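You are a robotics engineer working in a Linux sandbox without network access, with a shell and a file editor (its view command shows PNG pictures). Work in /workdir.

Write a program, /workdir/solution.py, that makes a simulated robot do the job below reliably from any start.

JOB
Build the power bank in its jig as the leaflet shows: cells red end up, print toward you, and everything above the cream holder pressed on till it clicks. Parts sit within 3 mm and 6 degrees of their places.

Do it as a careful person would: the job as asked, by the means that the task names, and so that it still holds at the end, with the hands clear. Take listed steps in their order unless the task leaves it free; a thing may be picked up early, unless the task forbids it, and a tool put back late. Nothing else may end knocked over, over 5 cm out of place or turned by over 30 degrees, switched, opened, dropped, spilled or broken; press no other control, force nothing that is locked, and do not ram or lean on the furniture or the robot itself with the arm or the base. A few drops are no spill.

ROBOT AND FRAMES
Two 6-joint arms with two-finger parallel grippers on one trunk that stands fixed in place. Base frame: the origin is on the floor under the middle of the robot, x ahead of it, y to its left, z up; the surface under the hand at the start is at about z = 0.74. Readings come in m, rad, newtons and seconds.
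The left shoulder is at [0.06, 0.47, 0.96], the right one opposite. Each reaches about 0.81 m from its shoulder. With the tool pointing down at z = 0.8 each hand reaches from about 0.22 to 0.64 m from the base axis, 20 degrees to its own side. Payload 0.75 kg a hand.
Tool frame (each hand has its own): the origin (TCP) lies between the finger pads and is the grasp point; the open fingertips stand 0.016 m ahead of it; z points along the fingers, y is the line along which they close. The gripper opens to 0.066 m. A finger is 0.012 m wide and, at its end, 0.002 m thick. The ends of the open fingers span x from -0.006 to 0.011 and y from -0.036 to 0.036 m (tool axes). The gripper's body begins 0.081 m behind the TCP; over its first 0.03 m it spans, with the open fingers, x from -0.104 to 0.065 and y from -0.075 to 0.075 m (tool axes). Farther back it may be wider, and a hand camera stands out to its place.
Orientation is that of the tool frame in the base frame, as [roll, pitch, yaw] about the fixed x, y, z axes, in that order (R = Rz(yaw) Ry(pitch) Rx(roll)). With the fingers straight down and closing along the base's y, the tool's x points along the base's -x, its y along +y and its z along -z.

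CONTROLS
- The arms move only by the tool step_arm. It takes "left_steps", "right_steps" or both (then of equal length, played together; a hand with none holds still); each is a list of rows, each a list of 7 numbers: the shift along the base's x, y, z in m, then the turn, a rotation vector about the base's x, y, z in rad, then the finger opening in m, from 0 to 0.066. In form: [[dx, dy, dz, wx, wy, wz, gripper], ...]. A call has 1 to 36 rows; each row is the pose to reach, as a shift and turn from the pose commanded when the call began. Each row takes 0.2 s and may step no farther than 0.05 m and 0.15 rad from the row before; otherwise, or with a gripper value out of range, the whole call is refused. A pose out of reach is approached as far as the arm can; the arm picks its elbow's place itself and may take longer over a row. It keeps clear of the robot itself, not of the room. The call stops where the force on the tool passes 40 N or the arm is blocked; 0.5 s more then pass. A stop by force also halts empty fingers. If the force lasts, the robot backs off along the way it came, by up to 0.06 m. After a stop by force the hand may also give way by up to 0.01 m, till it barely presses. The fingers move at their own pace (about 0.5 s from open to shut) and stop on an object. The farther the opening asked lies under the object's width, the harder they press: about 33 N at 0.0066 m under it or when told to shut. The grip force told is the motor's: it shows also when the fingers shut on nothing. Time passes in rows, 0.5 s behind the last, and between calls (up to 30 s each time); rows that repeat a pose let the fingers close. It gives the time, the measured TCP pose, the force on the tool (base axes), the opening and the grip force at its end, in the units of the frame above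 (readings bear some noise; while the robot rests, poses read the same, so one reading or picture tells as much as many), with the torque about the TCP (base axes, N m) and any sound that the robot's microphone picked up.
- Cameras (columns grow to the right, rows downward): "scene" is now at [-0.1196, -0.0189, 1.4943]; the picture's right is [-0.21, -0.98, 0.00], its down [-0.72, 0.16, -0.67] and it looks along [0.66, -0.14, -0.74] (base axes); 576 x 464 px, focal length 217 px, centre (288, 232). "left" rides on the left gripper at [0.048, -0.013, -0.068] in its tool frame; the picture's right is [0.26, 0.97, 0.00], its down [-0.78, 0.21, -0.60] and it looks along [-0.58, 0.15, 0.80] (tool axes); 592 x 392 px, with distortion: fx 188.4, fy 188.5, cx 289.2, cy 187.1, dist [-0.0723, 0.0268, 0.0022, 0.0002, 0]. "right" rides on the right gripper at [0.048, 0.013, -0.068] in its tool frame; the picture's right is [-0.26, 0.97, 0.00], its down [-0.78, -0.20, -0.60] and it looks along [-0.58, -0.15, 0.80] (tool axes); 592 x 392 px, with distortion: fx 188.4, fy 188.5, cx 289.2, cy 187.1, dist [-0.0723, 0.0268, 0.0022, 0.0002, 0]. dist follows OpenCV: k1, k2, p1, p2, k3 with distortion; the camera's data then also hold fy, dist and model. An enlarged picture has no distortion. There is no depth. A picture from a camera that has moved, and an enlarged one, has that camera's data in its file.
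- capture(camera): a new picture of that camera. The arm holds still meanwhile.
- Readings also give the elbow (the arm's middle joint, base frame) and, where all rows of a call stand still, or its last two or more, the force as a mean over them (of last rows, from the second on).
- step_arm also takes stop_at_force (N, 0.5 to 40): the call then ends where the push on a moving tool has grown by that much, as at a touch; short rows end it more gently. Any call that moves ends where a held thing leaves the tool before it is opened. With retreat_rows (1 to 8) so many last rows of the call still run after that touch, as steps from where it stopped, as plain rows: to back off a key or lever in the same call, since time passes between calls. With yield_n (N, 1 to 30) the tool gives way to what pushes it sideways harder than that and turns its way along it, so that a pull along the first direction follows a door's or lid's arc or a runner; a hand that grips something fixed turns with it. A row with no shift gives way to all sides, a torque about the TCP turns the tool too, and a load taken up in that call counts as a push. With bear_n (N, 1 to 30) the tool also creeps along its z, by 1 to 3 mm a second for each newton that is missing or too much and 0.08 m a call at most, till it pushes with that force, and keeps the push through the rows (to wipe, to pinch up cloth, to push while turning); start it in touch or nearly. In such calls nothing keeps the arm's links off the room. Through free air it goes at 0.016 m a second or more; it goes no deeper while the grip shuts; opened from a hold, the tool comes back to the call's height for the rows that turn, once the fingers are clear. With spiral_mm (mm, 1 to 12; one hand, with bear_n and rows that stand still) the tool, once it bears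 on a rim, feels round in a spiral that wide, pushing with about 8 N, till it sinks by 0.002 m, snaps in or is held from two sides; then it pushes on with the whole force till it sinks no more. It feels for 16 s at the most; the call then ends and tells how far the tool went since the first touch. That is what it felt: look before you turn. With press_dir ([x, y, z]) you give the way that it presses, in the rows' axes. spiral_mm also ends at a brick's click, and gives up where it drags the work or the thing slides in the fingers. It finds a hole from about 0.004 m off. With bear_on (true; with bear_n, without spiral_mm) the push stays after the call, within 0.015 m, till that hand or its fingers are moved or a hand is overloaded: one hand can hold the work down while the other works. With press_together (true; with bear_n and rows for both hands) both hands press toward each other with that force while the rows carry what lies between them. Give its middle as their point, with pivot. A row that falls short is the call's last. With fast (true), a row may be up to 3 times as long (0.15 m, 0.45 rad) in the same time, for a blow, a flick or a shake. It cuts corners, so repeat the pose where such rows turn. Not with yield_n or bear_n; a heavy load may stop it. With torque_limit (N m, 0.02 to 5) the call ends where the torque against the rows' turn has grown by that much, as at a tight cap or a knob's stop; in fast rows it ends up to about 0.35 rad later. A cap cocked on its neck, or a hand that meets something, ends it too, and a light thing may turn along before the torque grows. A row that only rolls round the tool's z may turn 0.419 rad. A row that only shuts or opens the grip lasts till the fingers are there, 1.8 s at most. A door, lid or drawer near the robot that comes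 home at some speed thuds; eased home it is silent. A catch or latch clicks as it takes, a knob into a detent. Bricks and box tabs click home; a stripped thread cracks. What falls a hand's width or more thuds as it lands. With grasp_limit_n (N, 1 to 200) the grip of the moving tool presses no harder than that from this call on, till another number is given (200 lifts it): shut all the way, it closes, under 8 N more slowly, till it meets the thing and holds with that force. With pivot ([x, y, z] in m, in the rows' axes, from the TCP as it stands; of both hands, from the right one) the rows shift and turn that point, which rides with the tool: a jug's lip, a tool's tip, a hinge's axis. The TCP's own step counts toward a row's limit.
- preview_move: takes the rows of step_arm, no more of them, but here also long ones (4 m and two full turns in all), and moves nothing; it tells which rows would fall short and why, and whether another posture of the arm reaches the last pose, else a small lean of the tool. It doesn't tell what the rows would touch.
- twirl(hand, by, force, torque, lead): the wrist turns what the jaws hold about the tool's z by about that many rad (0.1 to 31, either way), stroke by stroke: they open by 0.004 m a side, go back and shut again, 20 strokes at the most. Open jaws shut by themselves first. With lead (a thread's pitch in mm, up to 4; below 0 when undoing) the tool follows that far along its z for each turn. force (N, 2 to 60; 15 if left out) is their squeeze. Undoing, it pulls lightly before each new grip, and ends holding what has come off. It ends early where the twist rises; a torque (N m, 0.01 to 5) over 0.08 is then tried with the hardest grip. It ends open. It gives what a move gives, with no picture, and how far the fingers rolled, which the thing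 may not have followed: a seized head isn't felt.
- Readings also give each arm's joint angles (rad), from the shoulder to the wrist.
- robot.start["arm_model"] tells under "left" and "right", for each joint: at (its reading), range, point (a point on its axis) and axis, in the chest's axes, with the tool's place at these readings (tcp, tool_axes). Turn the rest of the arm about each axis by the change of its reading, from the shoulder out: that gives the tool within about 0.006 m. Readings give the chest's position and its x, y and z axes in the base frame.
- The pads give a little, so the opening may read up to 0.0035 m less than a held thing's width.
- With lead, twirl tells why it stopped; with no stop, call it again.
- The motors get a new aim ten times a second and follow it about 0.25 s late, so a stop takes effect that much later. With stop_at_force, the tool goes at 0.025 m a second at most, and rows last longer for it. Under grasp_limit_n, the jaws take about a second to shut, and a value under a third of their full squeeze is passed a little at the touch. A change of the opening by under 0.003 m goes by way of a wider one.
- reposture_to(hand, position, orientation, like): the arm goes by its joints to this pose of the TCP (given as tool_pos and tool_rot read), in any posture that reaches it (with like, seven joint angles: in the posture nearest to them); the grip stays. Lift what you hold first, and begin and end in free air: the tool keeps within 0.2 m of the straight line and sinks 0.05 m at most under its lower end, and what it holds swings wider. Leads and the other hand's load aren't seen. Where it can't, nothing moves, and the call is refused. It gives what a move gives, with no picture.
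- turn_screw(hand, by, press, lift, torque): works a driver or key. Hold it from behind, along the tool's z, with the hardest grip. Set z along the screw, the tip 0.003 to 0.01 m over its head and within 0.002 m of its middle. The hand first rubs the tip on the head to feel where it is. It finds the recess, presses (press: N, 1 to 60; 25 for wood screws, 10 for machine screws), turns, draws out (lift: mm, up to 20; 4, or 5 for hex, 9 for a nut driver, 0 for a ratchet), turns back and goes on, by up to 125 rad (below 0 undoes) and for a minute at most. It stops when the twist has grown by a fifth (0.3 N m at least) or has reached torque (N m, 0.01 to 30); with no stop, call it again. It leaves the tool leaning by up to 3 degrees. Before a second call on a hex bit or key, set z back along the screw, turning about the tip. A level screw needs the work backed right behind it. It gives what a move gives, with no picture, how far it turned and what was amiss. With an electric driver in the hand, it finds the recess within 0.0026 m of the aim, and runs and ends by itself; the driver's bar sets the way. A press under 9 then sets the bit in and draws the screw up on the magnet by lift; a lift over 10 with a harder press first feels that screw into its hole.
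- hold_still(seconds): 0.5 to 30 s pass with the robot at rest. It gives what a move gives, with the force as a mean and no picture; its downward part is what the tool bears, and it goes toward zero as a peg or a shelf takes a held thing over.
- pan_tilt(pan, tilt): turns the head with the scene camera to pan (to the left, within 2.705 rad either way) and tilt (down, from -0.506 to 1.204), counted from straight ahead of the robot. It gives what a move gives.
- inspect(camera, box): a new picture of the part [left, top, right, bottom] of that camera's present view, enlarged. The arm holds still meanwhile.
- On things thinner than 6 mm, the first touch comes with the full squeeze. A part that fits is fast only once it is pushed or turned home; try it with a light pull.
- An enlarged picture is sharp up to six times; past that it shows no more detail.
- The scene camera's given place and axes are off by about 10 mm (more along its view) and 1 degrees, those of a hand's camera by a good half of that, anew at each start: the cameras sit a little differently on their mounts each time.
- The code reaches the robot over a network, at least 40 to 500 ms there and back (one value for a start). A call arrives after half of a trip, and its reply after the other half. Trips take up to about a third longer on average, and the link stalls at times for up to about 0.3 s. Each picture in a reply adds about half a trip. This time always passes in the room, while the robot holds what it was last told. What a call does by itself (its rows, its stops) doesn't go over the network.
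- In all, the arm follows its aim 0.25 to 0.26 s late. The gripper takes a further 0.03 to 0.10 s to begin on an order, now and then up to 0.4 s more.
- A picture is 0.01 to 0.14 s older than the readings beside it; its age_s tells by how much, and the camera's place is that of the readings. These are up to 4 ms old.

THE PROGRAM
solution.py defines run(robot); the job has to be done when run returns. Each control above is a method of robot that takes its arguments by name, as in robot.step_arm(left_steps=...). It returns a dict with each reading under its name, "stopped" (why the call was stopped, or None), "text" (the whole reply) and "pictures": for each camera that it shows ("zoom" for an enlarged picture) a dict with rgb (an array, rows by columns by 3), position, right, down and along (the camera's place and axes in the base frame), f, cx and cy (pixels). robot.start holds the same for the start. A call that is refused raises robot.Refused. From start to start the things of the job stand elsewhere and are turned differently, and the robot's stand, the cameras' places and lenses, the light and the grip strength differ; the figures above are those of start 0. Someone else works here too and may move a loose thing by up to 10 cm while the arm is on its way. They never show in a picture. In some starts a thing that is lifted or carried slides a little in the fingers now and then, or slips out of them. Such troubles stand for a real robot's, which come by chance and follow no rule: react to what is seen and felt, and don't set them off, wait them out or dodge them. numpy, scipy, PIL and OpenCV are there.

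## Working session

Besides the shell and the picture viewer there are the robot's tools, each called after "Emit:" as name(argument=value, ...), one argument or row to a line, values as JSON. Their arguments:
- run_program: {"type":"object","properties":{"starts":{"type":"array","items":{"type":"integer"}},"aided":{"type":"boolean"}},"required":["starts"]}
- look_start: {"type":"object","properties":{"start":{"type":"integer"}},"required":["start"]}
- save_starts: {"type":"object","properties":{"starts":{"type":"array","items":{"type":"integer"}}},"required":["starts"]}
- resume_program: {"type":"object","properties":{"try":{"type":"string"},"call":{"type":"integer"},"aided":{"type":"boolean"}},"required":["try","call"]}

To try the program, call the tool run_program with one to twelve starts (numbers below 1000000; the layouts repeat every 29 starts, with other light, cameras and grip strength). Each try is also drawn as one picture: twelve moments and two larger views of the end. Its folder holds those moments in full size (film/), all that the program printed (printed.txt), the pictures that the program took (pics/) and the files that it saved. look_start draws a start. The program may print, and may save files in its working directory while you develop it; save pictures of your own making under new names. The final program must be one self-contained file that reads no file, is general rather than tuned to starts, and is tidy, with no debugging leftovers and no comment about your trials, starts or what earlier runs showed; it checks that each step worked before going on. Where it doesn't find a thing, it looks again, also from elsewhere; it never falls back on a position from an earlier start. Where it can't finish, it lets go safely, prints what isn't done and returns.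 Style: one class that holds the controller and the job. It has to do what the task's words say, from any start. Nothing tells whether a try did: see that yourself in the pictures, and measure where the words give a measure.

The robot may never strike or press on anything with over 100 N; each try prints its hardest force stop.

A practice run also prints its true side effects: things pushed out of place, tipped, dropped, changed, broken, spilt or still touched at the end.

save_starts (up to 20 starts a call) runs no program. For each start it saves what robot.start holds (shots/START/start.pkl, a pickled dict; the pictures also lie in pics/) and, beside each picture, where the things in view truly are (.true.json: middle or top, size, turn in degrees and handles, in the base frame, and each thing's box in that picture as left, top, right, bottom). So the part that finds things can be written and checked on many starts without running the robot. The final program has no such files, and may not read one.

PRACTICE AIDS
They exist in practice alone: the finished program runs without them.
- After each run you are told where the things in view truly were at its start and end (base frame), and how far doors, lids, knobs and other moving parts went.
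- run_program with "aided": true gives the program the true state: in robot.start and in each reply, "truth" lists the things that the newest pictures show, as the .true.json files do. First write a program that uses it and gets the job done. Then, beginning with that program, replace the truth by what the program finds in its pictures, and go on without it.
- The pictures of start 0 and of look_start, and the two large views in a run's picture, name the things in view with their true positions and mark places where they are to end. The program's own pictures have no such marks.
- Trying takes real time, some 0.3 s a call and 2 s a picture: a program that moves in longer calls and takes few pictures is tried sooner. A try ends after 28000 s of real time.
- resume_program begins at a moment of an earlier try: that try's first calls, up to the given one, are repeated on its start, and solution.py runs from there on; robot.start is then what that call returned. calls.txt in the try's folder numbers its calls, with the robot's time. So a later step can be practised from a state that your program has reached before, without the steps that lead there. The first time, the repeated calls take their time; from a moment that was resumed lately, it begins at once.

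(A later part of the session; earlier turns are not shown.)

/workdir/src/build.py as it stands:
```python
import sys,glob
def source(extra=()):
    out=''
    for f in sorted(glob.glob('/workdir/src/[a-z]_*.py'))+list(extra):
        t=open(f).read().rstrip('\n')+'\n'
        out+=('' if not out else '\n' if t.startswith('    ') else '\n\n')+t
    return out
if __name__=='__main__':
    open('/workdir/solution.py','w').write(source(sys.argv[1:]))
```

View /workdir/start0/pics/000_scene.png

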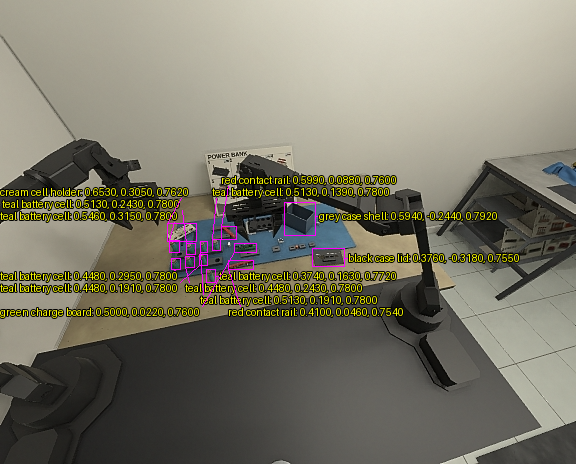

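```bash
cd /workdir; for d in runs/02[6-9]* runs/03*; do echo -n "$d  "; grep -h "^calls" $d/log.txt $d/printed.txt 2>/dev/null| tail -1; done; nproc; uptime
```

```text
runs/026_start0  calls 82 pics 37 real 98 s cpu 14
runs/026_start1  calls 79 pics 37 real 115 s cpu 18
runs/026_start3  calls 77 pics 37 real 108 s cpu 15
runs/026_start6  calls 78 pics 37 real 107 s cpu 17
runs/026_start8  calls 84 pics 40 real 121 s cpu 18
runs/027_start0  calls 486 pics 119 real 947 s cpu 84
runs/027_start1  calls 541 pics 155 real 1472 s cpu 154
runs/027_start3  calls 137 pics 55 real 352 s cpu 65
runs/027_start4  calls 151 pics 52 real 348 s cpu 45
runs/027_start7  calls 531 pics 130 real 1133 s cpu 103
runs/028_start0  calls 81 pics 42 real 161 s cpu 21
runs/028_start1  calls 84 pics 43 real 200 s cpu 23
runs/028_start2  calls 124 pics 60 real 258 s cpu 29
runs/028_start3  calls 93 pics 45 real 217 s cpu 25
runs/028_start4  calls 119 pics 59 real 262 s cpu 44
runs/028_start5  calls 89 pics 44 real 189 s cpu 28
runs/028_start6  calls 91 pics 44 real 195 s cpu 25
runs/028_start7  calls 86 pics 44 real 192 s cpu 27
runs/028_start8  calls 101 pics 51 real 211 s cpu 31
runs/028_start9  calls 109 pics 54 real 229 s cpu 38
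runs/029_start10  calls 100 pics 48 real 229 s cpu 33
runs/029_start11  calls 101 pics 47 real 238 s cpu 37
runs/029_start12  calls 100 pics 48 real 206 s cpu 29
runs/029_start13  calls 99 pics 46 real 224 s cpu 37
runs/029_start14  calls 89 pics 43 real 210 s cpu 28
runs/029_start15  calls 90 pics 43 real 215 s cpu 30
runs/029_start16  calls 95 pics 45 real 211 s cpu 33
runs/029_start17  calls 90 pics 43 real 217 s cpu 31
runs/029_start18  calls 132 pics 60 real 323 s cpu 50
runs/029_start2  calls 93 pics 44 real 220 s cpu 27
runs/029_start4  calls 95 pics 46 real 238 s cpu 32
runs/029_start8  calls 112 pics 52 real 271 s cpu 42
runs/030_start10  calls 49 pics 25 real 65 s cpu 9
runs/030_start4  calls 49 pics 25 real 66 s cpu 9
runs/031_start10  calls 100 pics 41 real 141 s cpu 23
runs/031_start4  calls 660 pics 137 real 1162 s cpu 74
runs/032_start4  calls 65 pics 33 real 106 s cpu 28
runs/032_start6  calls 650 pics 151 real 866 s cpu 97
runs/033_start2  calls 137 pics 55 real 361 s cpu 48
runs/033_start4  calls 150 pics 59 real 381 s cpu 49
runs/033_start5  calls 434 pics 125 real 1016 s cpu 85
runs/033_start7  calls 483 pics 127 real 1112 s cpu 88
2
 16:14:18 up  3:55,  0 users,  load average: 0.05, 0.12, 0.14
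```

```bash
cd /workdir; sed -n '/== plug/,$p' runs/033_start7/log.txt | cut -c1-200 | head -150
```

```text
== plug [-37.   0.  84.] call 291 real 650
   examined plug 1.48 [ -1.3   0.3  -0.6 -19.2  65.6  28.8] tilt 3
  chart [3.3 7.9]
  pick 11.0 right [-0.   0.  15.5] 0.016
   300 far 0.82/56 [ 0.5 -0.8  0.7] [ -8. -11. -10.] sd [0.1 0.5 1.2] [7. 9. 9.]
   302 near 0.83/58 [-0.2  0.3  0.3] [ 4. -2. -1.] sd [0.1 0.4 0.8] [5. 7. 7.]
   304 at  [-0.  -0.9 -0.4] [-3.  1. -2.] 
   opening 14.9 for 16.0
   307 in hand 0.88/47 [-1.2 -0.5 -0.9] [ 25. -19.   6.] sd [0.1 0.4 0.8] [ 7. 11. 11.]
  move right pass 11.0
   311 in hand 0.80/50 [ 0.4 -0.2  0.4] [34. 12. 14.] sd [0.8 0.2 0.3] [ 9. 10.  6.]
   314 far 0.77/93 [-1.4 -1.6  0.3] [20. 31. 15.] sd [1.3 0.3 0.3] [ 9. 18. 14.]
   316 near 0.78/79 [-0.2  0.4 -0.3] [ 0.  3. -6.] sd [0.9 0.3 0.3] [ 6. 16. 13.]
   318 at  [-0.7 -0.   0.7] [-0. -4.  4.] 
   opening 3.6 for 4.7
   322 in hand 0.78/48 [ 1.   0.5 -0.9] [ 12. -40.   3.] sd [1.  0.4 0.3] [13.  9. 13.]
  move left pass 7.5
   328 in hand 0.75/56 [-0.6  0.5 -1.4] [-24.  34.  -7.] sd [1.  0.5 0.3] [11. 13. 13.]
   331 far 0.79/52 [ 2.  -2.  -0.5] [ -6.  -4. -19.] sd [1.1 0.3 0.6] [13. 21. 17.]
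   333 near 0.62/51 [0.6 0.7 1. ] [ 1. -2.  0.] sd [0.8 0.2 0.5] [12. 20. 16.]
   335 at  [ 0.7  0.2 -1.1] [ 1. -2. -2.] 
   opening 15.0 for 16.0
   339 in hand 0.80/46 [-0.1 -0.6  0.8] [32.  1. 18.] sd [0.8 0.1 0.3] [10. 12. 10.]
  move right seat 6.3
   lowest 0.0 [1.7 2.2 2.7 3.2 3.7 4.2 4.7 5.2 5.7]
   346 stack right 0.85/36 [ 0.6 -1.4  0.6] [1. 2. 0.] sd [0.4 0.6 0.6] [5. 4. 3.]
   346   thing 0.75/51 [-0.2 -0.2  0.1] [7. 7. 2.] sd [0.2 0.4 0.6] [10.  9.  9.]
   347 stack left 0.64/160 [ 0.4  0.3 -0.9] [ 1. -6.  5.] sd [0.5 0.4 0.3] [3. 4. 3.]
   347   thing 0.59/35 [ 0.3 -1.6  3. ] [ 7. -7. -5.] sd [0.2 0.1 0.2] [6. 8. 8.]
      352 ready 1.4 [ 0.1 -0.3  6.5] [ 4. -5.  9.] 0
      353 down -1.0 [ 0.3 -0.   6.5] [-2.  2. -4.] [-10.9, -13.1, 3.9]
      354 down 1.5 [ 0.  -0.   6.2] [ 3. -1. -3.] [-0.2, -0.4, 3.6]
      355 down 3.5 [-0.2 -0.1  5.8] [ 5. -0. -3.] [-2.3, -0.1, 4.6]
         seen 356 0.77 [ -0.1  -0.1   6.1 -10.8   4.1 -26.9]
      357 F 1.0 [-0.7 -0.   4. ] [8. 3. 0.] [1.5, 3.8, 5.3]
      358 F 2.0 [-0.4  0.1  2.7] [-4. 11. -2.] [-1.3, -2.1, 6.8]
      359 F 3.0 [-0.5 -0.3  1.5] [-9. 16. -3.] [4.5, 4.3, 5.8]
         seen 360 0.73 [ -0.3  -0.2   2.   -1.6  29.6 -25.8]
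  SOUND 361 heard snap
      361 F 4.5 [-0.4 -0.5  0.5] [-19.  26.  -8.] [1.3, -1.3, 8.2]
         seen 362 0.78 [ -0.7  -0.7   0.4 -26.8  13.9 -24.3]
  SOUND 363 heard pop
   366 stack right 0.78/73 [-0.1 -0.  -0.8] [-0. -1.  3.] sd [0.4 0.6 0.3] [5. 4. 4.]
   366   thing 0.92/41 [-0.1 -0.7 -0.3] [ 35. -16.  15.] sd [0.3 0.5 0.6] [20. 17. 16.]
   seated 0.92 [ -0.1  -0.7   0.4  35.3 -16.3  14.8]
   press tilt 41 roll 0 touch [-1.   2.   1.7]
    F 3 [-1.3  2.   1.4] [-8.1, -7.5, 6.2]
    F 6 [-1.3  2.   1.1] [4.4, 2.7, 10.6]
    F 9 [-1.1  1.4  1.1] [-0.3, -3.1, 11.0]
    F 12 [-1.2  0.5  1.1] [-1.6, -2.3, 12.7]
   380 stack right 0.76/93 [-0.6  1.   1.3] [ 1. -7.  3.] sd [0.3 0.4 0.2] [4. 3. 4.]
   380   thing 0.85/51 [-0.  -0.5  0.4] [ 42.  17. -12.] sd [0.4 0.5 0.5] [14. 15. 17.]
   seated 0.85 [ -0.   -0.5   0.6  41.6  16.9 -12.3]
   press tilt 41 roll 0 touch [-0.6  1.3 -0.1]
    F 3 [-0.8  1.3 -0.3] [3.6, 3.5, 7.4]
    F 6 [-0.7  1.1 -0.5] [2.7, 3.3, 8.8]
    F 9 [-0.6  0.8 -0.8] [9.2, 8.5, 11.3]
    F 12 [-0.9 -0.4 -0.4] [7.9, 6.6, 14.1]
    F 15 [-0.8 -0.8 -0.4] [12.2, 9.7, 16.0]
    F 18 [-0.8 -1.2 -0.4] [7.2, 6.2, 18.7]
   394 stack right 0.75/112 [-0.  -0.5 -0.1] [-3.  0.  0.] sd [0.3 0.4 0.2] [4. 3. 3.]
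   394   thing 0.85/51 [ 0.1 -0.4  0.5] [40. 18. -9.] sd [0.4 0.5 0.5] [15. 15. 17.]
   seated 0.85 [ 0.1 -0.4  0.8 40.3 18.3 -9.4]
   press tilt 41 roll 0 touch [-0.7  0.7  0.1]
    F 3 [-1.5  1.3 -0.3] [1.7, 1.2, 6.7]
    F 6 [-1.4  0.9 -0.4] [-5.1, -5.1, 8.7]
    F 9 [-1.5  1.1 -0.8] [-4.0, -3.1, 12.4]
    F 12 [-1.7  1.4 -0.9] [10.9, 9.1, 15.3]
    F 15 [-1.7  0.8 -0.9] [0.8, 0.1, 16.3]
    F 18 [-1.7 -0.1 -0.7] [18.2, 15.1, 20.3]
    F 21 [-1.7 -0.4 -0.9] [7.0, 4.9, 20.1]
    F 24 [-1.4 -1.2 -1. ] [10.6, 8.2, 23.6]
   410 stack right 0.74/97 [-0.2  0.1  1.4] [-0. -0. -0.] sd [0.3 0.4 0.2] [4. 3. 3.]
   410   thing 0.86/51 [-0.  -0.3  0.6] [ 37.  26. -13.] sd [0.3 0.5 0.5] [16. 13. 15.]
   seated 0.86 [ -0.   -0.3   0.9  36.5  25.6 -13.4]
Snag: the plug does not click.
== plug [ 3.  0. 84.] call 410 real 916
   examined plug 1.56 [-0.1  0.9  0.7 25.7  5.6  7.3] tilt 3
  chart [1.7 6.4]
  pick 2.5 right [ 0.     0.707 15.793] 0.016
   421 far 0.96/58 [-0.4 -1.8  1.6] [-79.  42.   4.] sd [0.4 0.2 1. ] [7. 5. 8.]
   423 near 0.87/58 [ 0.4 -0.1 -0.1] [-1. -1. -1.] sd [0.3 0.2 0.7] [7. 4. 7.]
   428 at  [ 0.6 -1.9 -4.2] [-7. -2. -2.] 
   opening 14.9 for 16.0
   431 in hand 0.81/63 [ 1.4 -0.2 -0.5] [ -2. -17.   3.] sd [0.2 0.3 0.7] [11.  6. 10.]
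  move right seat 9.6
   lowest 0.004 [-1.5 -1.4 -1.5 -1.2 -1.5 -1.  -0.5 -0.   0.5]
REFUSED reposture_to it found no way there; nothing moved
REFUSED reposture_to it found no way there; nothing moved
   439 stack right 0.65/98 [-0.2 -2.3 -0.5] [ 0. -1.  3.] sd [0.4 0.5 0.3] [5. 5. 2.]
   439   thing 0.74/55 [-0.2  0.1  0.4] [ 2.  9. -1.] sd [0.2 0.2 0.6] [7. 9. 8.]
   440 stack left 0.73/164 [-0.4 -0.6  0.1] [2. 1. 4.] sd [0.4 0.3 0.2] [3. 3. 2.]
   440   thing 0.76/31 [-0.   0.1 -0.2] [ 0. -3.  0.] sd [0.2 0.1 0.2] [6. 8. 8.]
      445 ready 1.4 [ 0.8 -0.1  9. ] [-3. -4.  1.] 0
      446 down -1.0 [0.2 0.7 6.7] [ 7. -3.  4.] [2.2, 1.8, 3.7]
      447 down 1.5 [-0.5  1.1  6.3] [ 6.  0. -2.] [0.4, 0.0, 3.7]
  SOUND 448 heard snap
      448 down 3.5 [-1.   1.4  4.4] [8. 2. 1.] [2.0, 4.7, 5.4]
         seen 449 0.79 [-0.9  1.2  4.4  7.5  4.3 10.8]
         seen 450 0.84 [-1.1  1.3  4.3 10.8 -3.3  2.7]
   454 stack right 0.72/132 [-0.1  0.4  0.4] [-1.  2. -4.] sd [0.4 0.5 0.3] [5. 4. 3.]
   454   thing 0.86/46 [-0.3  0.1  5. ] [12. -3. 14.] sd [0.3 0.4 0.9] [14. 17. 12.]
   seated 0.86 [-0.3  0.1  5.  11.6 -2.9 13.7]
== plug [-17.   0.  84.] call 454 real 1012
   examined plug 1.03 [  0.5   0.8   0.8   6.  -10.9   2.1] tilt 3
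  chart [12.5 17. ]
  pick 13.1 right [-0.    -2.933 20.58 ] 0.016
   465 far 0.95/42 [ 0.3 -1.9 -0.5] [  5. -11.  -4.] sd [0.4 0.8 0.9] [16. 19. 18.]
   467 near 0.93/42 [-0.1 -0.   0. ] [ 2. -2. -1.] sd [0.3 0.5 0.6] [12. 16. 14.]
   468 at  [ 0.7  0.2 -0.7] [2. 1. 2.] 
   opening 15.2 for 16.0
  SOUND 470 heard pop
   471 in hand 0.77/53 [-0.1 -0.4  1. ] [14. 14. 26.] sd [0.2 0.5 0.7] [ 9. 12. 14.]
  move right seat 8.9
   lowest 0.004 [-1.3 -1.3 -1.3 -1.3 -1.  -0.5 -0.1  0.   0.5]
  STOPPED 472 stopped (right hand): the force on the tool passed its limit at 40 N (the readings are from after the stop); the commanded pose is now the measured one
Snag: the right arm was stopped (right hand): the force on the tool passed its limit at 40 N (the readings are from after the stop).
  SOUND 475 heard pop, pop, pop
   479 down  [-5.9 -5.2 10.2] [-11.  18.  12.] 
calls 483 pics 127 real 1112 s cpu 88
```

```bash
cd /workdir; grep -h SOUND runs/0[23]*/log.txt | awk '{$2="";print}' | sort | uniq -c; sed -n '/== lid/,$p' runs/032_start6/log.txt | cut -c1-170 | grep -v "far \|near \|in hand\|opening\| at  " | head -150
```

```text
      3 SOUND  heard pop
      1 SOUND  heard pop, pop, pop
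     15 SOUND  heard snap
== lid [ 0.  0. 87.] call 275 real 350
   examined lid 1.59 [ 1.8  3.2 -2.2  6.7  2.5 -0.6] tilt 5
  chart [0.8 6.8]
  pick 3.7 right [-0.    19.907 15.293] 0.055
  move right seat 3.2
   lowest 0.0 [ 7.9  8.3  8.6  9.   9.4  9.8 10.1 10.5 10.9]
REFUSED reposture_to it found no way there; nothing moved
   298 stack right 0.00/0 [0. 0. 0.] [0. 0. 0.] sd [1.3 1.3 1.2] [5. 5. 5.]
   298   thing 0.69/183 [-0. -0. -0.] [-5. -5. -3.] sd [0.7 0.7 0.7] [7. 6. 5.]
   peck 0 [0. 0.] 1.0 [-2.2  0.4 10. ] [ 1.4 -1.5  2.2] [-6. -9.  0.] [13.3, 12.0, -1.5]
   sunk [ 1.5 -1.4  1.7] [ 6. -3. -2.] [14.5, 12.1, -1.9]
   304 stack right 0.00/0 [0. 0. 0.] [0. 0. 0.] sd [1.3 1.3 1.2] [5. 5. 5.]
   304   thing 0.76/212 [ 0.1 -0.1  0.7] [-19.   3.  -6.] sd [0.6 0.6 1.1] [8. 6. 5.]
   seated 0.76 [  0.1  -0.1   1.5 -19.2   2.7  -5.7]
   press tilt 33 roll 0 touch [-1.5  1.6  0.6]
    F 3 [-1.   0.6  0.6] [-5.2, -4.8, 7.0]
    F 6 [-1.   0.9  0.2] [6.6, 6.0, 10.9]
    F 9 [-0.7  0.7  0.1] [2.4, 2.6, 12.3]
    F 12 [-0.1  0.  -0. ] [-2.3, -1.3, 14.7]
  SOUND 317 heard snap
   318 stack right 0.64/71 [-0.4  1.1  0. ] [-2.  3. -2.] sd [0.3 0.3 0.6] [2. 4. 4.]
   318   thing 0.73/267 [-0.2 -0.1  2.1] [-7. -1. -4.] sd [0.2 0.3 0.6] [6. 5. 5.]
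   seated 0.73 [-0.2 -0.1  2.1 -7.1 -0.9 -3.6]
== button [42.  0. 82.] call 318 real 399
   examined button 1.71 [ -0.4   0.4  -1.1 -31.5  24.2 -38.2] tilt 0
  chart [6.  9.3]
  pick 6.6 right [-0.5   -0.866  8.268] 0.01
  move right rest 9.4
   336 down  [-1.7 -0.6 -1.3] [1. 6. 0.] 
  pick 6.2 right [-0.5   -0.866  8.268] 0.01
  move right seat 4.0
   lowest 0.006 [-1.7 -1.2 -1.5 -1.4 -0.7  0.3  1.3  2.3  3.3]
   354 stack right 0.86/78 [ 0.4 -0.1  1.3] [1. 0. 1.] sd [0.4 0.5 0.3] [5. 4. 2.]
   354   thing 0.82/12 [-0.1 -0.5  0.2] [ 0. -0. -0.] sd [0.3 0.3 0.7] [15. 15. 15.]
   peck 0 [0. 0.] 0.4 [-1.7 -0.2 17.6] [0.5 0.3 5.4] [-20. -16.  -4.] [13.7, 8.4, -0.9]
   359 stack right 0.82/114 [0.1 0.2 0.4] [-0. -0.  0.] sd [0.4 0.5 0.3] [5. 4. 2.]
   359   thing 0.93/14 [0.  0.2 1.5] [-4.  5.  0.] sd [0.4 0.4 1.9] [26. 26. 30.]
   seated 0.93 [ 0.   0.2  4.2 -4.2  5.2  0. ]
   press tilt 33 roll 0 touch [-0.2 -0.2 -0.1]
    F 3 [ 0.5 -1.3 -1.2] [-9.1, -5.5, 7.2]
  SOUND 367 heard snap
    F 6 [ 0.5 -0.7 -1.9] [-6.6, -4.0, 9.1]
   370 stack right 0.72/177 [-0.8  0.8  1. ] [-0.  3.  1.] sd [0.2 0.6 0.3] [5. 2. 2.]
   370   thing 0.82/18 [-0.1  0.1  1.5] [ 3. -1.  0.] sd [0.4 0.6 0.6] [28. 26. 30.]
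   seated 0.82 [-0.1  0.1  1.5  2.6 -0.6  0.3]
== plug [-37.   0.  84.] call 370 real 454
   examined plug 1.56 [  0.   -0.2   0.3   6.1 -13.6 -13.5] tilt 2
  chart [3.9 8.6]
  pick 11.7 right [ 0.   0.  15.5] 0.016
  move right pass 11.7
REFUSED reposture_to it found no way there; nothing moved
  move left pass 7.8
  move right seat 5.7
   lowest 0.0 [0.5 1.  1.5 2.  2.5 3.  3.5 4.  4.5]
REFUSED reposture_to it found no way there; nothing moved
   431 stack right 0.71/58 [0.3 0.4 1.3] [-0.  1. -2.] sd [0.3 0.5 0.3] [5. 4. 2.]
   431   thing 0.86/49 [ 0.2 -1.2 -1.2] [11. -8. -4.] sd [0.2 0.3 0.6] [7. 8. 9.]
   peck 0 [0. 0.] 0.6 [-1.7 -0.1  8.2] [ 2.  -0.5  5.9] [-15. -10.   3.] [9.2, 10.9, -1.0]
   437 stack right 0.72/55 [ 0.  -0.3  0.8] [ 1. -1.  0.] sd [0.4 0.5 0.3] [5. 4. 2.]
   437   thing 0.87/37 [ 0.3 -0.2 -0.1] [-1.  1.  0.] sd [0.3 0.3 0.6] [12. 13.  9.]
   peck 1 [0.  0.2] 0.4 [-1.7  0.2 10.6] [1.8 0.2 5.5] [-18. -11.  -1.] [10.2, 11.7, -3.2]
   peck 2 [0.  0.8] 1.6 [-2.7  1.4  7.8] [ 1.6 -0.   5.1] [-18. -16.  -4.] [11.5, 12.7, -1.9]
   450 stack right 0.67/44 [-0.5  0.4 -0.5] [-0.  1. -5.] sd [0.4 0.5 0.3] [5. 5. 3.]
   450   thing 0.84/51 [-0.2 -0.4  0. ] [-20.   8.  -1.] sd [0.2 0.3 0.6] [ 8. 12.  9.]
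   451 stack left 0.61/167 [-0.2  0.1  0.3] [ 0.  0. -3.] sd [0.6 0.3 0.3] [3. 4. 3.]
   451   thing 0.53/46 [-0.1  0.7 -1.1] [-14.  -3.  -2.] sd [0.2 0.1 0.2] [ 7. 11.  8.]
   peck 3 [ 0.  -0.8] 1.7 [-1.2  0.4 10.8] [ 1.8 -1.2  4.6] [-15. -16.  -2.] [8.0, 10.6, 0.0]
   peck 4 [-0.5 -1. ] 0.8 [-2.1 -0.7  7.9] [ 1.3 -0.2  5. ] [-19. -17.   3.] [8.5, 10.1, -1.5]
   peck 5 [0.  1.2] 0.8 [-1.4  0.9 11. ] [ 1.6 -0.8  4.5] [-23. -18.  -4.] [9.0, 10.8, -1.0]
   466 stack right 0.76/54 [-0.4 -0.1  0.6] [ 1.  2. -2.] sd [0.4 0.5 0.3] [5. 4. 3.]
   466   thing 0.84/36 [-0.4 -0.3  0.1] [1. 0. 2.] sd [0.3 0.4 0.6] [14. 13. 10.]
   467 stack left 0.66/125 [-0.   0.1  0.7] [-1. -1.  1.] sd [0.5 0.3 0.2] [3. 3. 2.]
   467   thing 0.66/28 [ 0.1  0.5 -0.5] [-1. -8. -9.] sd [0.3 0.2 0.2] [13. 12.  8.]
   peck 6 [0.5 1.2] 1.4 [-2.   0.6  7.7] [ 2.3 -0.5  4.2] [-25.  -9.  -1.] [11.0, 11.9, -2.6]
   peck 7 [0.5 1.2] 0.8 [-1.3  1.8  9. ] [1.3 0.7 2.7] [-21. -11.  -2.] [10.2, 12.2, -2.5]
   peck 8 [ 0.  -1.2] 0.8 [-1.9 -0.6 10. ] [1.5 0.3 2.9] [-24. -14.   1.] [9.9, 11.2, -2.5]
   484 stack right 0.69/46 [-0.4 -1.  -0.5] [ 1. -1.  3.] sd [0.4 0.5 0.4] [5. 4. 3.]
   484   thing 0.78/52 [-0.3  0.1  0.1] [10.  0.  7.] sd [0.2 0.3 0.6] [ 8. 11. 10.]
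   485 stack left 0.64/153 [-0.6 -0.6 -0.5] [-2. -1.  2.] sd [0.5 0.3 0.2] [3. 3. 2.]
   485   thing 0.66/45 [ 0.  -0.5  0.6] [-7. -1. -1.] sd [0.2 0.1 0.2] [ 6. 11.  8.]
   peck 9 [ 0.  -1.5] 0.8 [-2.2 -2.   9.9] [ 1.7 -3.1  5.2] [-16. -17.  -1.] [8.9, 10.2, -1.9]
   peck 10 [ 0.  -1.2] 0.7 [-2.3 -1.5  9.6] [ 1.7 -1.3  4.8] [-17. -14.   0.] [9.6, 10.8, -1.2]
   peck 11 [0.5 1.8] 0.8 [-0.8  1.7 11.3] [ 1.9 -0.2  3.3] [-19. -15.   2.] [9.8, 11.3, -2.5]
Snag: the plug does not enter its seat.
   506 down  [-0.8 -0.9 -0.2] [-4.  2.  1.] 
   examined plug 1.65 [ -5.2   0.2  -1.2 115.3 -41.3 -32.4] tilt 84
  chart [3.9 8.6]
  pick 6.2 right [ 0.    -1.777 21.2  ] 0.016
  move right seat 3.3
   lowest 0.0005 [0.2 0.7 1.1 1.1 1.2 1.7 2.2 2.7 3.2]
   530 stack right 0.81/24 [0.  0.1 0.2] [-0. -2.  1.] sd [0.4 0.5 0.3] [4. 4. 4.]
   530   thing 0.86/52 [-0.3 -0.2 -0.3] [1. 8. 8.] sd [0.2 0.4 0.5] [ 8. 10. 11.]
   peck 0 [0. 0.] 0.7 [-2.2 -0.2 11. ] [ 1.1 -1.3  4.2] [ -8. -22.  -2.] [-0.3, 0.8, 7.7]
   535 stack right 0.87/28 [-0.1 -0.1  1.3] [ 0.  4. -3.] sd [0.3 0.6 0.4] [5. 4. 3.]
   535   thing 0.92/38 [0.3 0.2 0.3] [ 4. -1.  3.] sd [0.3 0.5 0.5] [12. 12. 11.]
   peck 1 [0. 0.] 2.9 [-2.2 -2.3  8.3] [2.3 1.2 6.1] [ -9. -17.   2.] [-1.0, -0.5, 6.9]
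   peck 2 [0.  0.2] 3.9 [-2.5  3.2  6.8] [2.1 2.6 6.3] [ -9. -14.   1.] [-1.4, 0.3, 7.7]
   550 stack right 0.29/40 [-3.6 -0.2  0.7] [ 0. -0.  0.] sd [0.5 0.7 0.7] [5. 4. 4.]
   550   thing 0.67/52 [-0.   0.1  0.1] [ 5.  1. -3.] sd [0.7 0.7 0.7] [13. 11. 11.]
   551 stack left 0.25/157 [-0.8  1.1 -2.2] [-2.  2. -8.] sd [0.9 0.4 0.4] [4. 5. 3.]
   551   thing 0.33/43 [-0.1  0.4 -0. ] [-1. -1. -1.] sd [0.7 0.7 0.6] [12. 11. 11.]
   peck 3 [0.  0.2] 0.5 [-1.8 -0.1  9.6] [2.5 0.7 7.2] [ -7. -12.  -4.] [-1.3, 0.0, 7.4]
   peck 4 [0.  0.2] 1.0 [-1.3 -0.4  9.8] [ 2.4 -2.1  6.3] [ -7. -16.  -2.] [-1.3, -1.0, 7.5]
   peck 5 [0.  0.2] 2.9 [-1.4  2.4  7. ] [2.7 1.1 6.9] [ -8. -12.  -1.] [-0.6, 0.3, 7.1]
   568 stack right 0.46/32 [0.5 1.5 1.7] [ 0. -2.  2.] sd [0.5 0.6 0.6] [5. 5. 5.]
   568   thing 0.84/46 [-0.2  0.1  0.4] [ 3.  1. -4.] sd [0.3 0.5 0.6] [13. 10. 11.]
   569 stack left 0.52/122 [1.6 1.8 5.3] [ 6. -0. -3.] sd [0.8 0.3 0.3] [2. 5. 2.]
   569   thing 0.24/30 [-0.3  1.4 -1.3] [12. -4. -3.] sd [0.3 0.2 0.3] [12. 10. 11.]
   peck 6 [0.  0.2] 0.8 [-2.2  0.7  9.1] [ 0.8 -1.2  3.9] [-14. -17.  -1.] [2.0, 3.7, 3.3]
   peck 7 [0.  0.5] 2.2 [-2.  -1.2  8.9] [1.6 2.  2.7] [-14. -14.   6.] [1.8, 1.5, 4.0]
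   peck 8 [0.  0.8] 3.2 [-1.9  3.3  8.8] [0.9 7.6 3.3] [-16. -16.   4.] [0.0, 0.1, 4.2]
   588 stack right 0.64/23 [-2.3  0.9  1. ] [ 0. -1.  1.] sd [0.5 0.6 0.4] [5. 5. 4.]
   588   thing 0.78/33 [-0.1  0.1  0.4] [ 3.  3. -4.] sd [0.3 0.5 0.6] [14. 13. 12.]
   589 stack left 0.35/150 [0.5 1.7 0.2] [2. 2. 1.] sd [0.8 0.3 0.4] [3. 4. 3.]
   589   thing 0.39/37 [-0.2  0.7 -0.9] [ 0. -2.  0.] sd [0.3 0.5 0.5] [12. 13. 12.]
   peck 9 [0.  0.8] 3.6 [-2.6  3.4  7.4] [1.3 3.1 2.6] [-16. -16.  -1.] [1.6, 1.4, 3.3]
   peck 10 [0.  0.8] 3.0 [-1.1  3.   8.6] [0.9 9.  1.9] [-13. -20.  11.] [5.2, 7.4, 3.1]
   sunk [0.9 8.8 0.9] [  6. -11.  14.] [4.4, 7.6, 2.0]
   604 stack right 0.32/66 [-0.  -1.6 -1.5] [ 1.  2. -2.] sd [1.2 0.9 0.6] [4. 4. 4.]
   604   thing 0.30/29 [ 0.  -0.2 -1.6] [  8. -15.  13.] sd [0.7 0.7 1.5] [29. 23. 25.]
   seated 0.30 [0.  0.  0.4 0.  0.  0. ]
   607 stack left 0.26/179 [-0.1 -3.1 -1.1] [-1.  1.  1.] sd [0.5 0.5 0.3] [4. 4. 4.]
   607   thing 0.75/30 [-0.4  0.1 -7. ] [ -8. -25.  -4.] sd [0.7 0.6 1.3] [21. 19. 15.]
   seated 0.75 [ -0.4   0.1  -6.6  -8.1 -25.4  -4.4]
   press tilt 41 roll 0 touch [ 0.1  2.2 -0.3]
    F 3 [ 1.6  2.3 -0.4] [-8.6, -6.2, 6.5]
    F 6 [ 1.8  2.  -0.5] [-5.8, -5.8, 9.5]
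    F 9 [ 1.8  2.  -0.7] [8.4, 5.6, 14.2]
    F 12 [ 2.3  1.6 -0.6] [11.9, 8.6, 14.9]
   624 stack right 0.39/116 [ 0.  -1.2 -0. ] [ 2.  1. -0.] sd [1.2 0.7 0.3] [4. 4. 4.]
   624   thing 0.33/55 [-0.9 -0.7  2.1] [ 32. -41.   5.] sd [0.6 0.6 1.2] [20. 23. 24.]
   seated 0.33 [0. 0. 0. 0. 0. 0.]
   628 stack left 0.24/237 [-2.  -0.9 -4.7] [-0.  1.  1.] sd [0.9 0.5 0.3] [5. 3. 4.]
   628   thing 0.63/28 [-0.1 -0.5 -5.1] [  9. -18.  38.] sd [0.7 0.6 1.2] [25. 26. 13.]
   seated 0.63 [ -0.1  -0.5  -5.1   8.8 -18.3  37.6]
   press tilt 41 roll 0 touch [ 0.1  0.7 -1.4]
    F 3 [ 0.8  1.2 -1.7] [-8.8, -7.3, 7.0]
    F 6 [ 1.2  1.6 -2. ] [0.5, -1.1, 9.6]
    F 9 [ 1.3  1.5 -2.1] [9.6, 6.8, 13.6]
    F 12 [ 2.   0.8 -2.3] [11.5, 9.1, 15.4]
    F 15 [ 2.8  0.3 -2.1] [1.0, 0.1, 16.3]
    F 18 [ 3.1 -0.1 -2.1] [-2.2, -2.6, 19.3]
   642 stack right 0.39/111 [ 0.  -1.7 -0.3] [ 1. -1.  1.] sd [1.2 0.7 0.3] [5. 4. 4.]
   642   thing 0.00/0 [0. 0. 0.] [0. 0. 0.] sd [0.7 0.7 3. ] [30. 30. 30.]
   seated 0.00 [0. 0. 0. 0. 0. 0.]
   646 stack left 0.24/175 [ 1.6 -3.1  1.1] [-0. -1.  1.] sd [0.6 0.5 0.3] [4. 4. 4.]
   646   thing 0.00/0 [0. 0. 0.] [0. 0. 0.] sd [0.7 0.7 3. ] [30. 30. 30.]
   seated 0.00 [0. 0. 0. 0. 0. 0.]
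Snag: the plug is not in its seat.
```

```bash
cd /workdir; sed -n '/== lid/,/== plug/p' runs/033_start7/log.txt | cut -c1-170;  sed -n '/== plug/,$p' runs/033_start5/log.txt | cut -c1-170 | grep -v "far \|near \|in hand\|opening\| at  "
```

```text
== lid [ 0.  0. 87.] call 251 real 565
   examined lid 1.71 [  0.2   1.6  -1.1  -4.  -18.1  -0.6] tilt 1
  chart [0.7 6. ]
  pick 4.5 right [ 0.    19.907 15.293] 0.055
   260 far 0.82/225 [-1.5 -0.4  1.3] [5. 7. 2.] sd [0.1 0.1 0.3] [5. 6. 2.]
   262 near 0.78/214 [-0.1 -0.3  0.1] [ 1.  1. -2.] sd [0.1 0.1 0.2] [4. 5. 2.]
   263 at  [ 0.7 -0.1  1. ] [-2.  2.  2.] 
   opening 54.8 for 55.0
   266 in hand 0.75/187 [ 0.4 -0.1  0.5] [ 2.  0. -1.] sd [0.1 0.1 0.2] [4. 6. 2.]
  move right seat 2.5
   lowest 0.0 [11.9 12.3 12.7 12.7 12.8 13.2 13.6 13.8 13.9]
   270 stack right 0.00/0 [0. 0. 0.] [0. 0. 0.] sd [1.3 1.3 1.2] [5. 5. 5.]
   270   thing 0.61/188 [ 0.  -0.3  0.1] [-17.  -3.  -2.] sd [0.7 0.7 0.7] [7. 6. 5.]
   peck 0 [0. 0.] 3.0 [-3.5 -0.9  6.6] [ 1.3 -0.1  2. ] [-6. -5.  2.] [12.2, 12.7, -1.7]
   sunk [1.2 0.4 1.7] [-0. -1.  4.] [13.1, 13.3, -2.8]
   279 stack right 0.00/0 [0. 0. 0.] [0. 0. 0.] sd [1.3 1.3 1.2] [5. 5. 5.]
   279   thing 0.77/214 [-0.  -0.2  0.5] [-19.  10.   6.] sd [0.6 0.6 1.2] [8. 7. 6.]
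   seated 0.77 [ -0.   -0.2   1.3 -18.7  10.2   5.9]
   press tilt 33 roll 0 touch [-0.7  0.8  0.8]
    F 3 [-0.8  0.9  0.6] [-3.3, -2.6, 8.7]
    F 6 [-0.6  0.6  0.4] [-4.9, -3.6, 10.1]
    F 9 [-0.3 -0.1 -0.6] [7.8, 5.7, 13.2]
  SOUND 288 heard snap
    F 12 [-0.3 -0.5 -0.8] [6.8, 4.6, 16.2]
   291 stack right 0.63/66 [-0.6  1.5 -0.1] [-2.  0.  0.] sd [0.3 0.3 0.7] [2. 4. 4.]
   291   thing 0.72/254 [ 0.1 -0.1  0.9] [-9. -1.  1.] sd [0.2 0.3 0.7] [6. 5. 5.]
   seated 0.72 [ 0.1 -0.1  0.9 -9.3 -1.4  1.1]
== plug [-37.   0.  84.] call 291 real 650
== plug [-37.   0.  84.] call 204 real 475
   examined plug 1.49 [  0.6   0.5  -1.1  13.4 -22.7 -10.2] tilt 80
  chart [2.5 7.5]
  pick 5.4 right [-0.    -0.966 16.241] 0.016
  move right seat 2.8
   lowest 0.0 [5.8 6.1 6.6 7.1 7.6 8.1 8.6 9.1 9.5]
   227 stack right 0.79/166 [ 0.5 -1.2 -0.4] [2. 1. 3.] sd [0.3 0.3 0.4] [4. 3. 3.]
   227   thing 0.91/52 [-0.1 -0.7 -0.1] [-10.   3.  -1.] sd [0.2 0.4 0.5] [ 8.  9. 11.]
   228 stack left 0.82/375 [-0.2 -1.1 -0.4] [-2. -2.  7.] sd [0.5 0.2 0.3] [2. 2. 2.]
   228   thing 0.64/44 [ 0.1 -0.6  0.8] [-5. -1. -1.] sd [0.2 0.1 0.2] [6. 8. 9.]
      233 ready 1.4 [ 0.8 -0.1  7.6] [ 0. -1. -3.] 0
      234 down -1.0 [0.2 0.1 7. ] [ 1.  3. -3.] [-7.9, -10.7, 4.2]
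      235 down 1.5 [-0.5  0.7  7.3] [ 5.  4. -3.] [-8.9, -10.1, 6.2]
      236 down 3.5 [-1.2  0.2  5.5] [ 9. -1.  5.] [0.4, 2.4, 4.7]
         seen 237 0.58 [ -2.1  -0.6   6.1 -33.7 -41.2 -32.7]
      238 F 1.0 [-0.8  0.1  4.8] [6. 1. 3.] [-0.1, 0.0, 5.7]
      239 F 2.0 [-0.6  0.   3.3] [ 1. 10.  4.] [0.8, -0.2, 5.7]
      240 F 3.0 [-0.3 -0.6  2.5] [-12.  18.  -4.] [-0.5, -1.4, 8.1]
         seen 241 0.67 [ -1.   -1.6   2.7 -61.7 -21.9 -39.3]
  SOUND 242 heard snap
      242 F 4.5 [-0.3 -1.1  0.5] [-22.  26.  -7.] [3.8, 2.5, 8.6]
         seen 243 0.65 [ -0.7  -0.6   0.3   5.2 -12.5 -44.8]
   247 stack right 0.82/213 [-0.7 -0.5 -0.3] [-2. -2.  3.] sd [0.2 0.4 0.3] [4. 3. 3.]
   247   thing 0.93/48 [ 0.4  0.2 -0.6] [31. 19. -3.] sd [0.2 0.6 0.5] [16.  9. 15.]
   seated 0.93 [ 0.4  0.2 -0.6 31.  18.9 -2.8]
== plug [ 3.  0. 84.] call 247 real 576
   examined plug 1.57 [-0.3  1.  -0.2  7.7  1.   1.4] tilt 1
  chart [0.5 5.4]
  pick 5.9 right [-0.    -0.707 15.793] 0.016
  move right seat 4.9
   lowest 0.0 [ 6.1  6.6  7.1  7.6  8.1  8.6  9.1  9.6 10.1]
   273 stack right 0.58/540 [-0.7  0.3  0.4] [-0. -0.  5.] sd [0.2 0.4 0.2] [4. 3. 3.]
   273   thing 0.70/48 [-0.6  0.  -0.7] [-1. 20. -9.] sd [0.2 0.5 0.3] [11. 10. 14.]
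   274 stack left 0.65/485 [ 1.  -0.9 -0.8] [-0. -3.  9.] sd [0.5 0.4 0.3] [4. 3. 2.]
   274   thing 0.60/43 [ 0.   0.9 -0.5] [-1. -4. -2.] sd [0.2 0.2 0.2] [11.  9. 11.]
      279 ready 1.0 [ 0.4 -0.  10.5] [5. 1. 0.] 0
      280 down -1.0 [-0.3  0.9  8.8] [6. 2. 1.] [-8.2, -5.8, 3.5]
      281 down 1.5 [-1.3  0.7  6.8] [ 3. 10.  0.] [-1.2, 0.1, 4.8]
      282 down 3.5 [-1.4  0.5  5.2] [ 8. -1. -1.] [-9.4, -8.4, 5.4]
         seen 283 0.73 [ -1.    1.4   5.3  -7.3 -20.8   3.3]
      284 F 1.0 [-1.4  0.5  5.2] [ 8. -1. -1.] [0.4, -0.3, 7.0]
      285 F 2.0 [-1.5  0.5  4.9] [ 7.  2. -1.] [3.4, 4.2, 6.9]
      286 F 3.0 [-1.7  0.6  4.8] [ 5.  7. -2.] [2.3, 1.9, 9.1]
         seen 287 0.71 [ -1.8   1.4   5.   -3.9 -21.3   6.6]
      288 F 4.5 [-1.5 -0.2  4.8] [-4. 17. -8.] [-2.4, -4.4, 8.8]
         seen 289 0.67 [ -2.    0.6   5.   -4.1 -15.3   9.7]
   292 stack right 0.63/424 [ 0.1 -0.9  3.8] [ 0. -3.  2.] sd [0.2 0.4 0.2] [4. 3. 4.]
   292   thing 0.70/57 [ 0.1 -1.3  0.5] [-15.  -4.   2.] sd [0.2 0.6 0.3] [11.  9. 13.]
   293 stack left 0.55/465 [ 1.1 -0.3  2.9] [-0. -3. -1.] sd [0.7 0.4 0.4] [4. 3. 3.]
   293   thing 0.54/47 [-0.   1.9 -0.8] [-3.  1. -8.] sd [0.2 0.2 0.2] [ 9.  8. 12.]
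      296 ready 0.9 [ 0.3 -0.3 10.2] [-5. -4. -6.] 0
      297 down -1.0 [ 0.6 -0.8  7. ] [-2. -5. -3.] [14.0, 12.5, -3.9]
      298 down 1.5 [0.5 0.2 4.9] [ 3. -2. -0.] [-4.7, -4.0, 3.4]
      299 down 3.5 [0.4 0.7 4.5] [ 4.  0. -1.] [-9.1, -7.7, 5.1]
         seen 300 0.69 [  0.6   1.    5.1  19.2 -34.2  16.4]
      301 F 1.0 [-0.1  1.4  4.6] [ 4. 10. -5.] [1.0, 1.2, 6.1]
      302 F 2.0 [-0.2  1.5  4.4] [ 3. 12. -6.] [-3.2, -2.8, 6.7]
      303 F 3.0 [-0.2  1.4  4.3] [-1. 18. -9.] [-3.4, -3.6, 8.6]
         seen 304 0.67 [ -0.3   1.4   4.1 -10.1  19.8   9.2]
      305 F 4.5 [0.2 0.9 4.3] [ -5.  20. -14.] [-0.6, -2.3, 10.0]
         seen 306 0.67 [  0.5   1.2   4.6  15.2 -20.9   1.2]
   309 stack right 0.30/477 [ 0.9  0.3 -1.6] [ 0. -3.  2.] sd [0.3 0.5 0.3] [5. 4. 4.]
   309   thing 0.67/55 [ 0.  -0.8  0.7] [-14.  -6.   1.] sd [0.7 0.7 0.7] [11.  9. 14.]
   310 stack left 0.21/474 [-0.9 -0.4 -1.1] [-0. -0. -1.] sd [0.8 0.6 0.5] [5. 4. 4.]
   310   thing 0.69/44 [0.1 0.5 0.6] [ 7.  3. -0.] sd [0.6 0.6 0.6] [ 9.  8. 10.]
      315 ready 2.8 [ 1.6 -0.1 10.4] [-5. -9.  1.] 0
      316 down -1.0 [ 1.6 -0.7  5.6] [ 1. -9.  2.] [-6.2, -7.1, 2.9]
      317 down 1.5 [0.5 0.7 4.2] [-1. -2. -2.] [-9.9, -9.1, 2.4]
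      318 down 3.5 [-1.   0.9  7.4] [5. 5. 2.] [10.3, 8.4, -3.4]
         seen 319 0.74 [-1.1  1.5  8.4 13.5  0.3 19. ]
      320 F 1.0 [-0.7 -0.   6.3] [ 4.  9. -3.] [11.8, 11.4, -2.8]
      321 F 2.0 [-0.7 -1.6  4.8] [-2. 12. -7.] [8.4, 6.4, -1.4]
      322 F 3.0 [-0.4 -2.1  4.4] [ -4.  12. -10.] [12.0, 9.8, -1.2]
         seen 323 0.73 [-0.3 -1.2  5.3  8.4  2.4  8.5]
      324 F 4.5 [-0.  -2.8  4.7] [-15.  25. -17.] [8.1, 7.0, 0.9]
         seen 325 0.73 [-0.1 -2.3  5.2  2.9 11.5  0.6]
Snag: plug no.
REFUSED reposture_to it found no way there; nothing moved
REFUSED reposture_to it found no way there; nothing moved
REFUSED reposture_to it found no way there; nothing moved
   336 down  [-16.5 100.9  38.2] [-393. -724.  875.] 
== plug [-17.   0.  84.] call 338 real 806
   gone plug -0.60
     scene white 0.88 [ -55. -241.   10.] 1.41 plug
     scene white 0.31 [70. 80. 10.] 1.05 display
     scene white 0.29 [70. 56. 10.] 1.03 display
     scene white 0.21 [371.  20.  10.] 0.50 plug
     scene white 0.21 [195.  92.  10.] -inf display
     scene white 0.21 [216.  92.  10.] -inf display
     scene white 0.19 [237.  93.  10.] -inf display
   doubt plug 1.41 [ -45. -240.   -2.] plug 1.45
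   examined plug 1.53 [-0.3  0.5 -0.2 20.8 -7.8 -6.6] tilt 3
  chart [12.6 17.2]
  pick 20.4 right [ 0.5    0.    15.134] 0.009000000000000001
  move right pass 20.2
  move left pass 16.2
  move right seat 14.1
   lowest 0.004 [-1.7 -1.7 -1.7 -1.7 -1.7 -1.2 -0.7 -0.5 -0.1]
   411 stack right 0.63/188 [ 3.4 -4.9  0.6] [-2.  2. -3.] sd [0.3 0.3 0.6] [4. 4. 4.]
   411   thing 0.83/47 [-0.2 -0.3 -0.1] [ 2. -5. -1.] sd [0.2 0.2 0.6] [7. 9. 9.]
   412 stack left 0.73/480 [ 2.8 -5.4  3. ] [ -0.  -4. -14.] sd [0.5 0.2 0.3] [2. 2. 2.]
   412   thing 0.47/38 [-0.1  0.3 -1. ] [-4.  2. -2.] sd [0.2 0.1 0.2] [6. 9. 8.]
      417 ready 1.0 [0.6 0.1 8.6] [ 1. -2.  0.] 0
      418 down -1.0 [-1.3  1.7  8.4] [10.  3.  3.] [-7.5, -9.8, 4.8]
      419 down 1.5 [-0.7  0.8  6.8] [10. -5.  4.] [-0.7, -0.8, 5.4]
      420 down 3.5 [-1.1  1.5  6.3] [13. -2.  9.] [-3.9, -3.0, 7.0]
         seen 421 0.60 [ -2.    1.    5.4  -1.6 -16.5   3. ]
      422 F 1.0 [-0.6  0.6  6.5] [ 3.  5. -2.] [0.4, 1.6, 7.1]
      423 F 2.0 [-0.8  0.8  6.1] [ 4.  9. -3.] [-1.2, -1.3, 8.7]
  SOUND 424 heard snap
      424 F 3.0 [-1.2  0.2  3.3] [-7. 20. -4.] [1.4, 2.1, 8.2]
         seen 425 0.49 [ -2.   -0.9   2.3 -55.5  -1.5 -18.5]
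         seen 426 0.49 [ -2.   -0.9   2.3 -53.6  -2.  -17.5]
   430 stack right 0.69/293 [-1.6 -0.6  1.8] [-3. -1. -1.] sd [0.2 0.3 0.3] [3. 3. 2.]
   430   thing 0.93/48 [0.3 0.1 0.8] [15. 37.  8.] sd [0.2 0.5 0.8] [18.  8. 12.]
   seated 0.93 [ 0.3  0.1  0.8 15.2 37.2  7.9]
calls 434 pics 125 real 1016 s cpu 85
```

```bash
cd /workdir/src; python3 build.py; cat ../dev/sol.py; cd ../dev; time ./py /tmp/s2.py
```

```text
import sys; sys.path.insert(0,'/workdir/src')
import build
open('/workdir/dev/_sol.py','w').write(build.source())
from _sol import *
import _sol
1 plug [342.55 158.24  -4.69] [ 0.84 -0.55 -0.02] [-0.54 -0.84  0.06] low -8.639076595417805 [array([ 0.4 , -0.56,  0.21]), array([-0.53, -0.56,  0.21])]
  chart [3.21 7.88] [156 136] pick inf raw inf rake inf
3 rail [75.47 93.26  6.45] [ 0.96  0.29 -0.01] [ 0.29 -0.96 -0.04] low -0.910082446778369 [array([ 0.4 , -0.57,  0.21]), array([-0.53, -0.57,  0.21])]
  chart [12.54 15.55] [287 267] pick inf raw inf rake inf
12 button [279.12 119.26  -2.42] [1.   0.   0.06] [ 0.   -1.   -0.04] low -7.811624981785969 [array([ 0.41, -0.57,  0.21]), array([-0.53, -0.56,  0.21])]
  chart [6.51 9.8 ] [38 38] pick inf raw 15.290450641437042 rake inf
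     right reach 0.8 gap -1.3 at [294.48 102.88  -0.89] skin [ 9.43 -7.36  3.81  0.49] z [-0.18  0.53 -0.83] y [-0.98 -0.01  0.2 ]
     right reach 1.7 gap -1.7 at [246.69 119.25 105.28] skin [ 65.   -26.   -76.     3.45] z [ 0.05  0.53 -0.84] y [1.   0.   0.06]
     right reach 0.4 gap -2.3 at [264.52 101.86  -1.88] skin [9.43 7.36 3.81 0.49] z [ 0.04  0.73 -0.68] y [-1.   -0.   -0.06]
     right reach 0.6 gap -2.4 at [294.28 101.12  -1.99] skin [-7.11  7.36  3.81  0.49] z [-0.18  0.53 -0.83] y [ 0.98  0.01 -0.2 ]
9 display [-172.13   82.51   -0.15] [-1.    0.06 -0.01] [-0.01  0.01  1.  ] low -0.23252783103329688 [array([ 0.51, -0.55,  0.21]), array([-0.44, -0.57,  0.21])]
  chart [inf inf] [0 0] pick inf raw 0.3677846036083111 rake 14.131567003335604
     left reach 0.4 gap 10.3 at [-186.42   83.41   10.19] skin [ 7.1  2.  16.   0. ] z [ 0.05  0.7  -0.71] y [-1.    0.06 -0.01]
     left reach 0.3 gap 8.4 at [-186.59   79.93    8.25] skin [ 7.1  2.  16.   0. ] z [ 0.05  0.7  -0.71] y [-1.    0.06 -0.01]
     left reach 0.3 gap 4.0 at [-205.5   -62.27    9.17] skin [-104.    -25.    -85.      5.25] z [ 0.05  0.7  -0.71] y [ 1.   -0.06  0.01]
     left reach 0.3 gap 3.5 at [-205.32  -58.72   11.18] skin [-104.    -25.    -85.      5.25] z [ 0.05  0.7  -0.71] y [ 1.   -0.06  0.01]
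9 lid [434.43 -72.5   -2.48] [-0.23  0.97  0.02] [0.1 0.  1. ] low -6.886436287141839 [array([ 0.51, -0.55,  0.21]), array([-0.44, -0.57,  0.21])]
  chart [  inf 12.14] [0 2] pick inf raw 0.11386095171900608 rake -7.630118993953967
     right reach 0.1 gap 14.7 at [412.86 -47.38  14.61] skin [ 4.62 -0.   16.    0.  ] z [-0.1 -0.  -1. ] y [ 0.23 -0.97 -0.02]
     right reach 0.1 gap 14.7 at [412.96 -47.36  14.6 ] skin [-0.33  0.   16.    0.  ] z [-0.1 -0.  -1. ] y [-0.23  0.97  0.02]
     right reach 0.1 gap 14.4 at [406.75 -65.87  14.28] skin [ 7.1  0.  16.   0. ] z [-0.1 -0.  -1. ] y [-0.97 -0.23  0.1 ]
     right reach 0.3 gap 14.4 at [406.77 -65.96  14.28] skin [-2.8 -0.  16.   0. ] z [-0.1 -0.  -1. ] y [ 0.97  0.23 -0.1 ]
real	0m30.763s
user	0m27.827s
sys	0m1.758s
```

```bash
cd /workdir/dev; cat sv.py; (./py ideal.py 0 1 2 3 4 5 6 7 8 9 > /tmp/id1.txt 2>&1 &  ./py ideal.py 10 11 12 13 14 15 16 17 18 > /tmp/id2.txt 2>&1; wait); cat /tmp/id1.txt /tmp/id2.txt
```

```text
from vw import *
NAMES={'teal battery cell':'cell','cream cell holder':'holder','red contact rail':'rail','green charge board':'board','white charge display':'display','grey case shell':'shell','black case lid':'lid','orange button cap':'button','white dust plug':'plug'}
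def truths(run,upto=10**9):
    """true things in the base frame, as first told"""
    L,V=load(run); T=[]
    for e in L:
        for t in e.get('truth',[]) if e['n']<=upto else []:
            if t['name'] in NAMES and not any(o['name']==t['name'] and np.linalg.norm(np.subtract(o['centre'],t['centre']))<.004 for o in T): T.append(dict(t,n=e['n']))
    return T
def to_station(run):
    y=0.035 if run.endswith('start9') else -0.065
    return pose(turn(Z*np.pi/2),(y,-0.6225,-0.748))
Still running in the background as job /tmp/bash_jobs.1000/e500d39f3774 (pid 5718).
```

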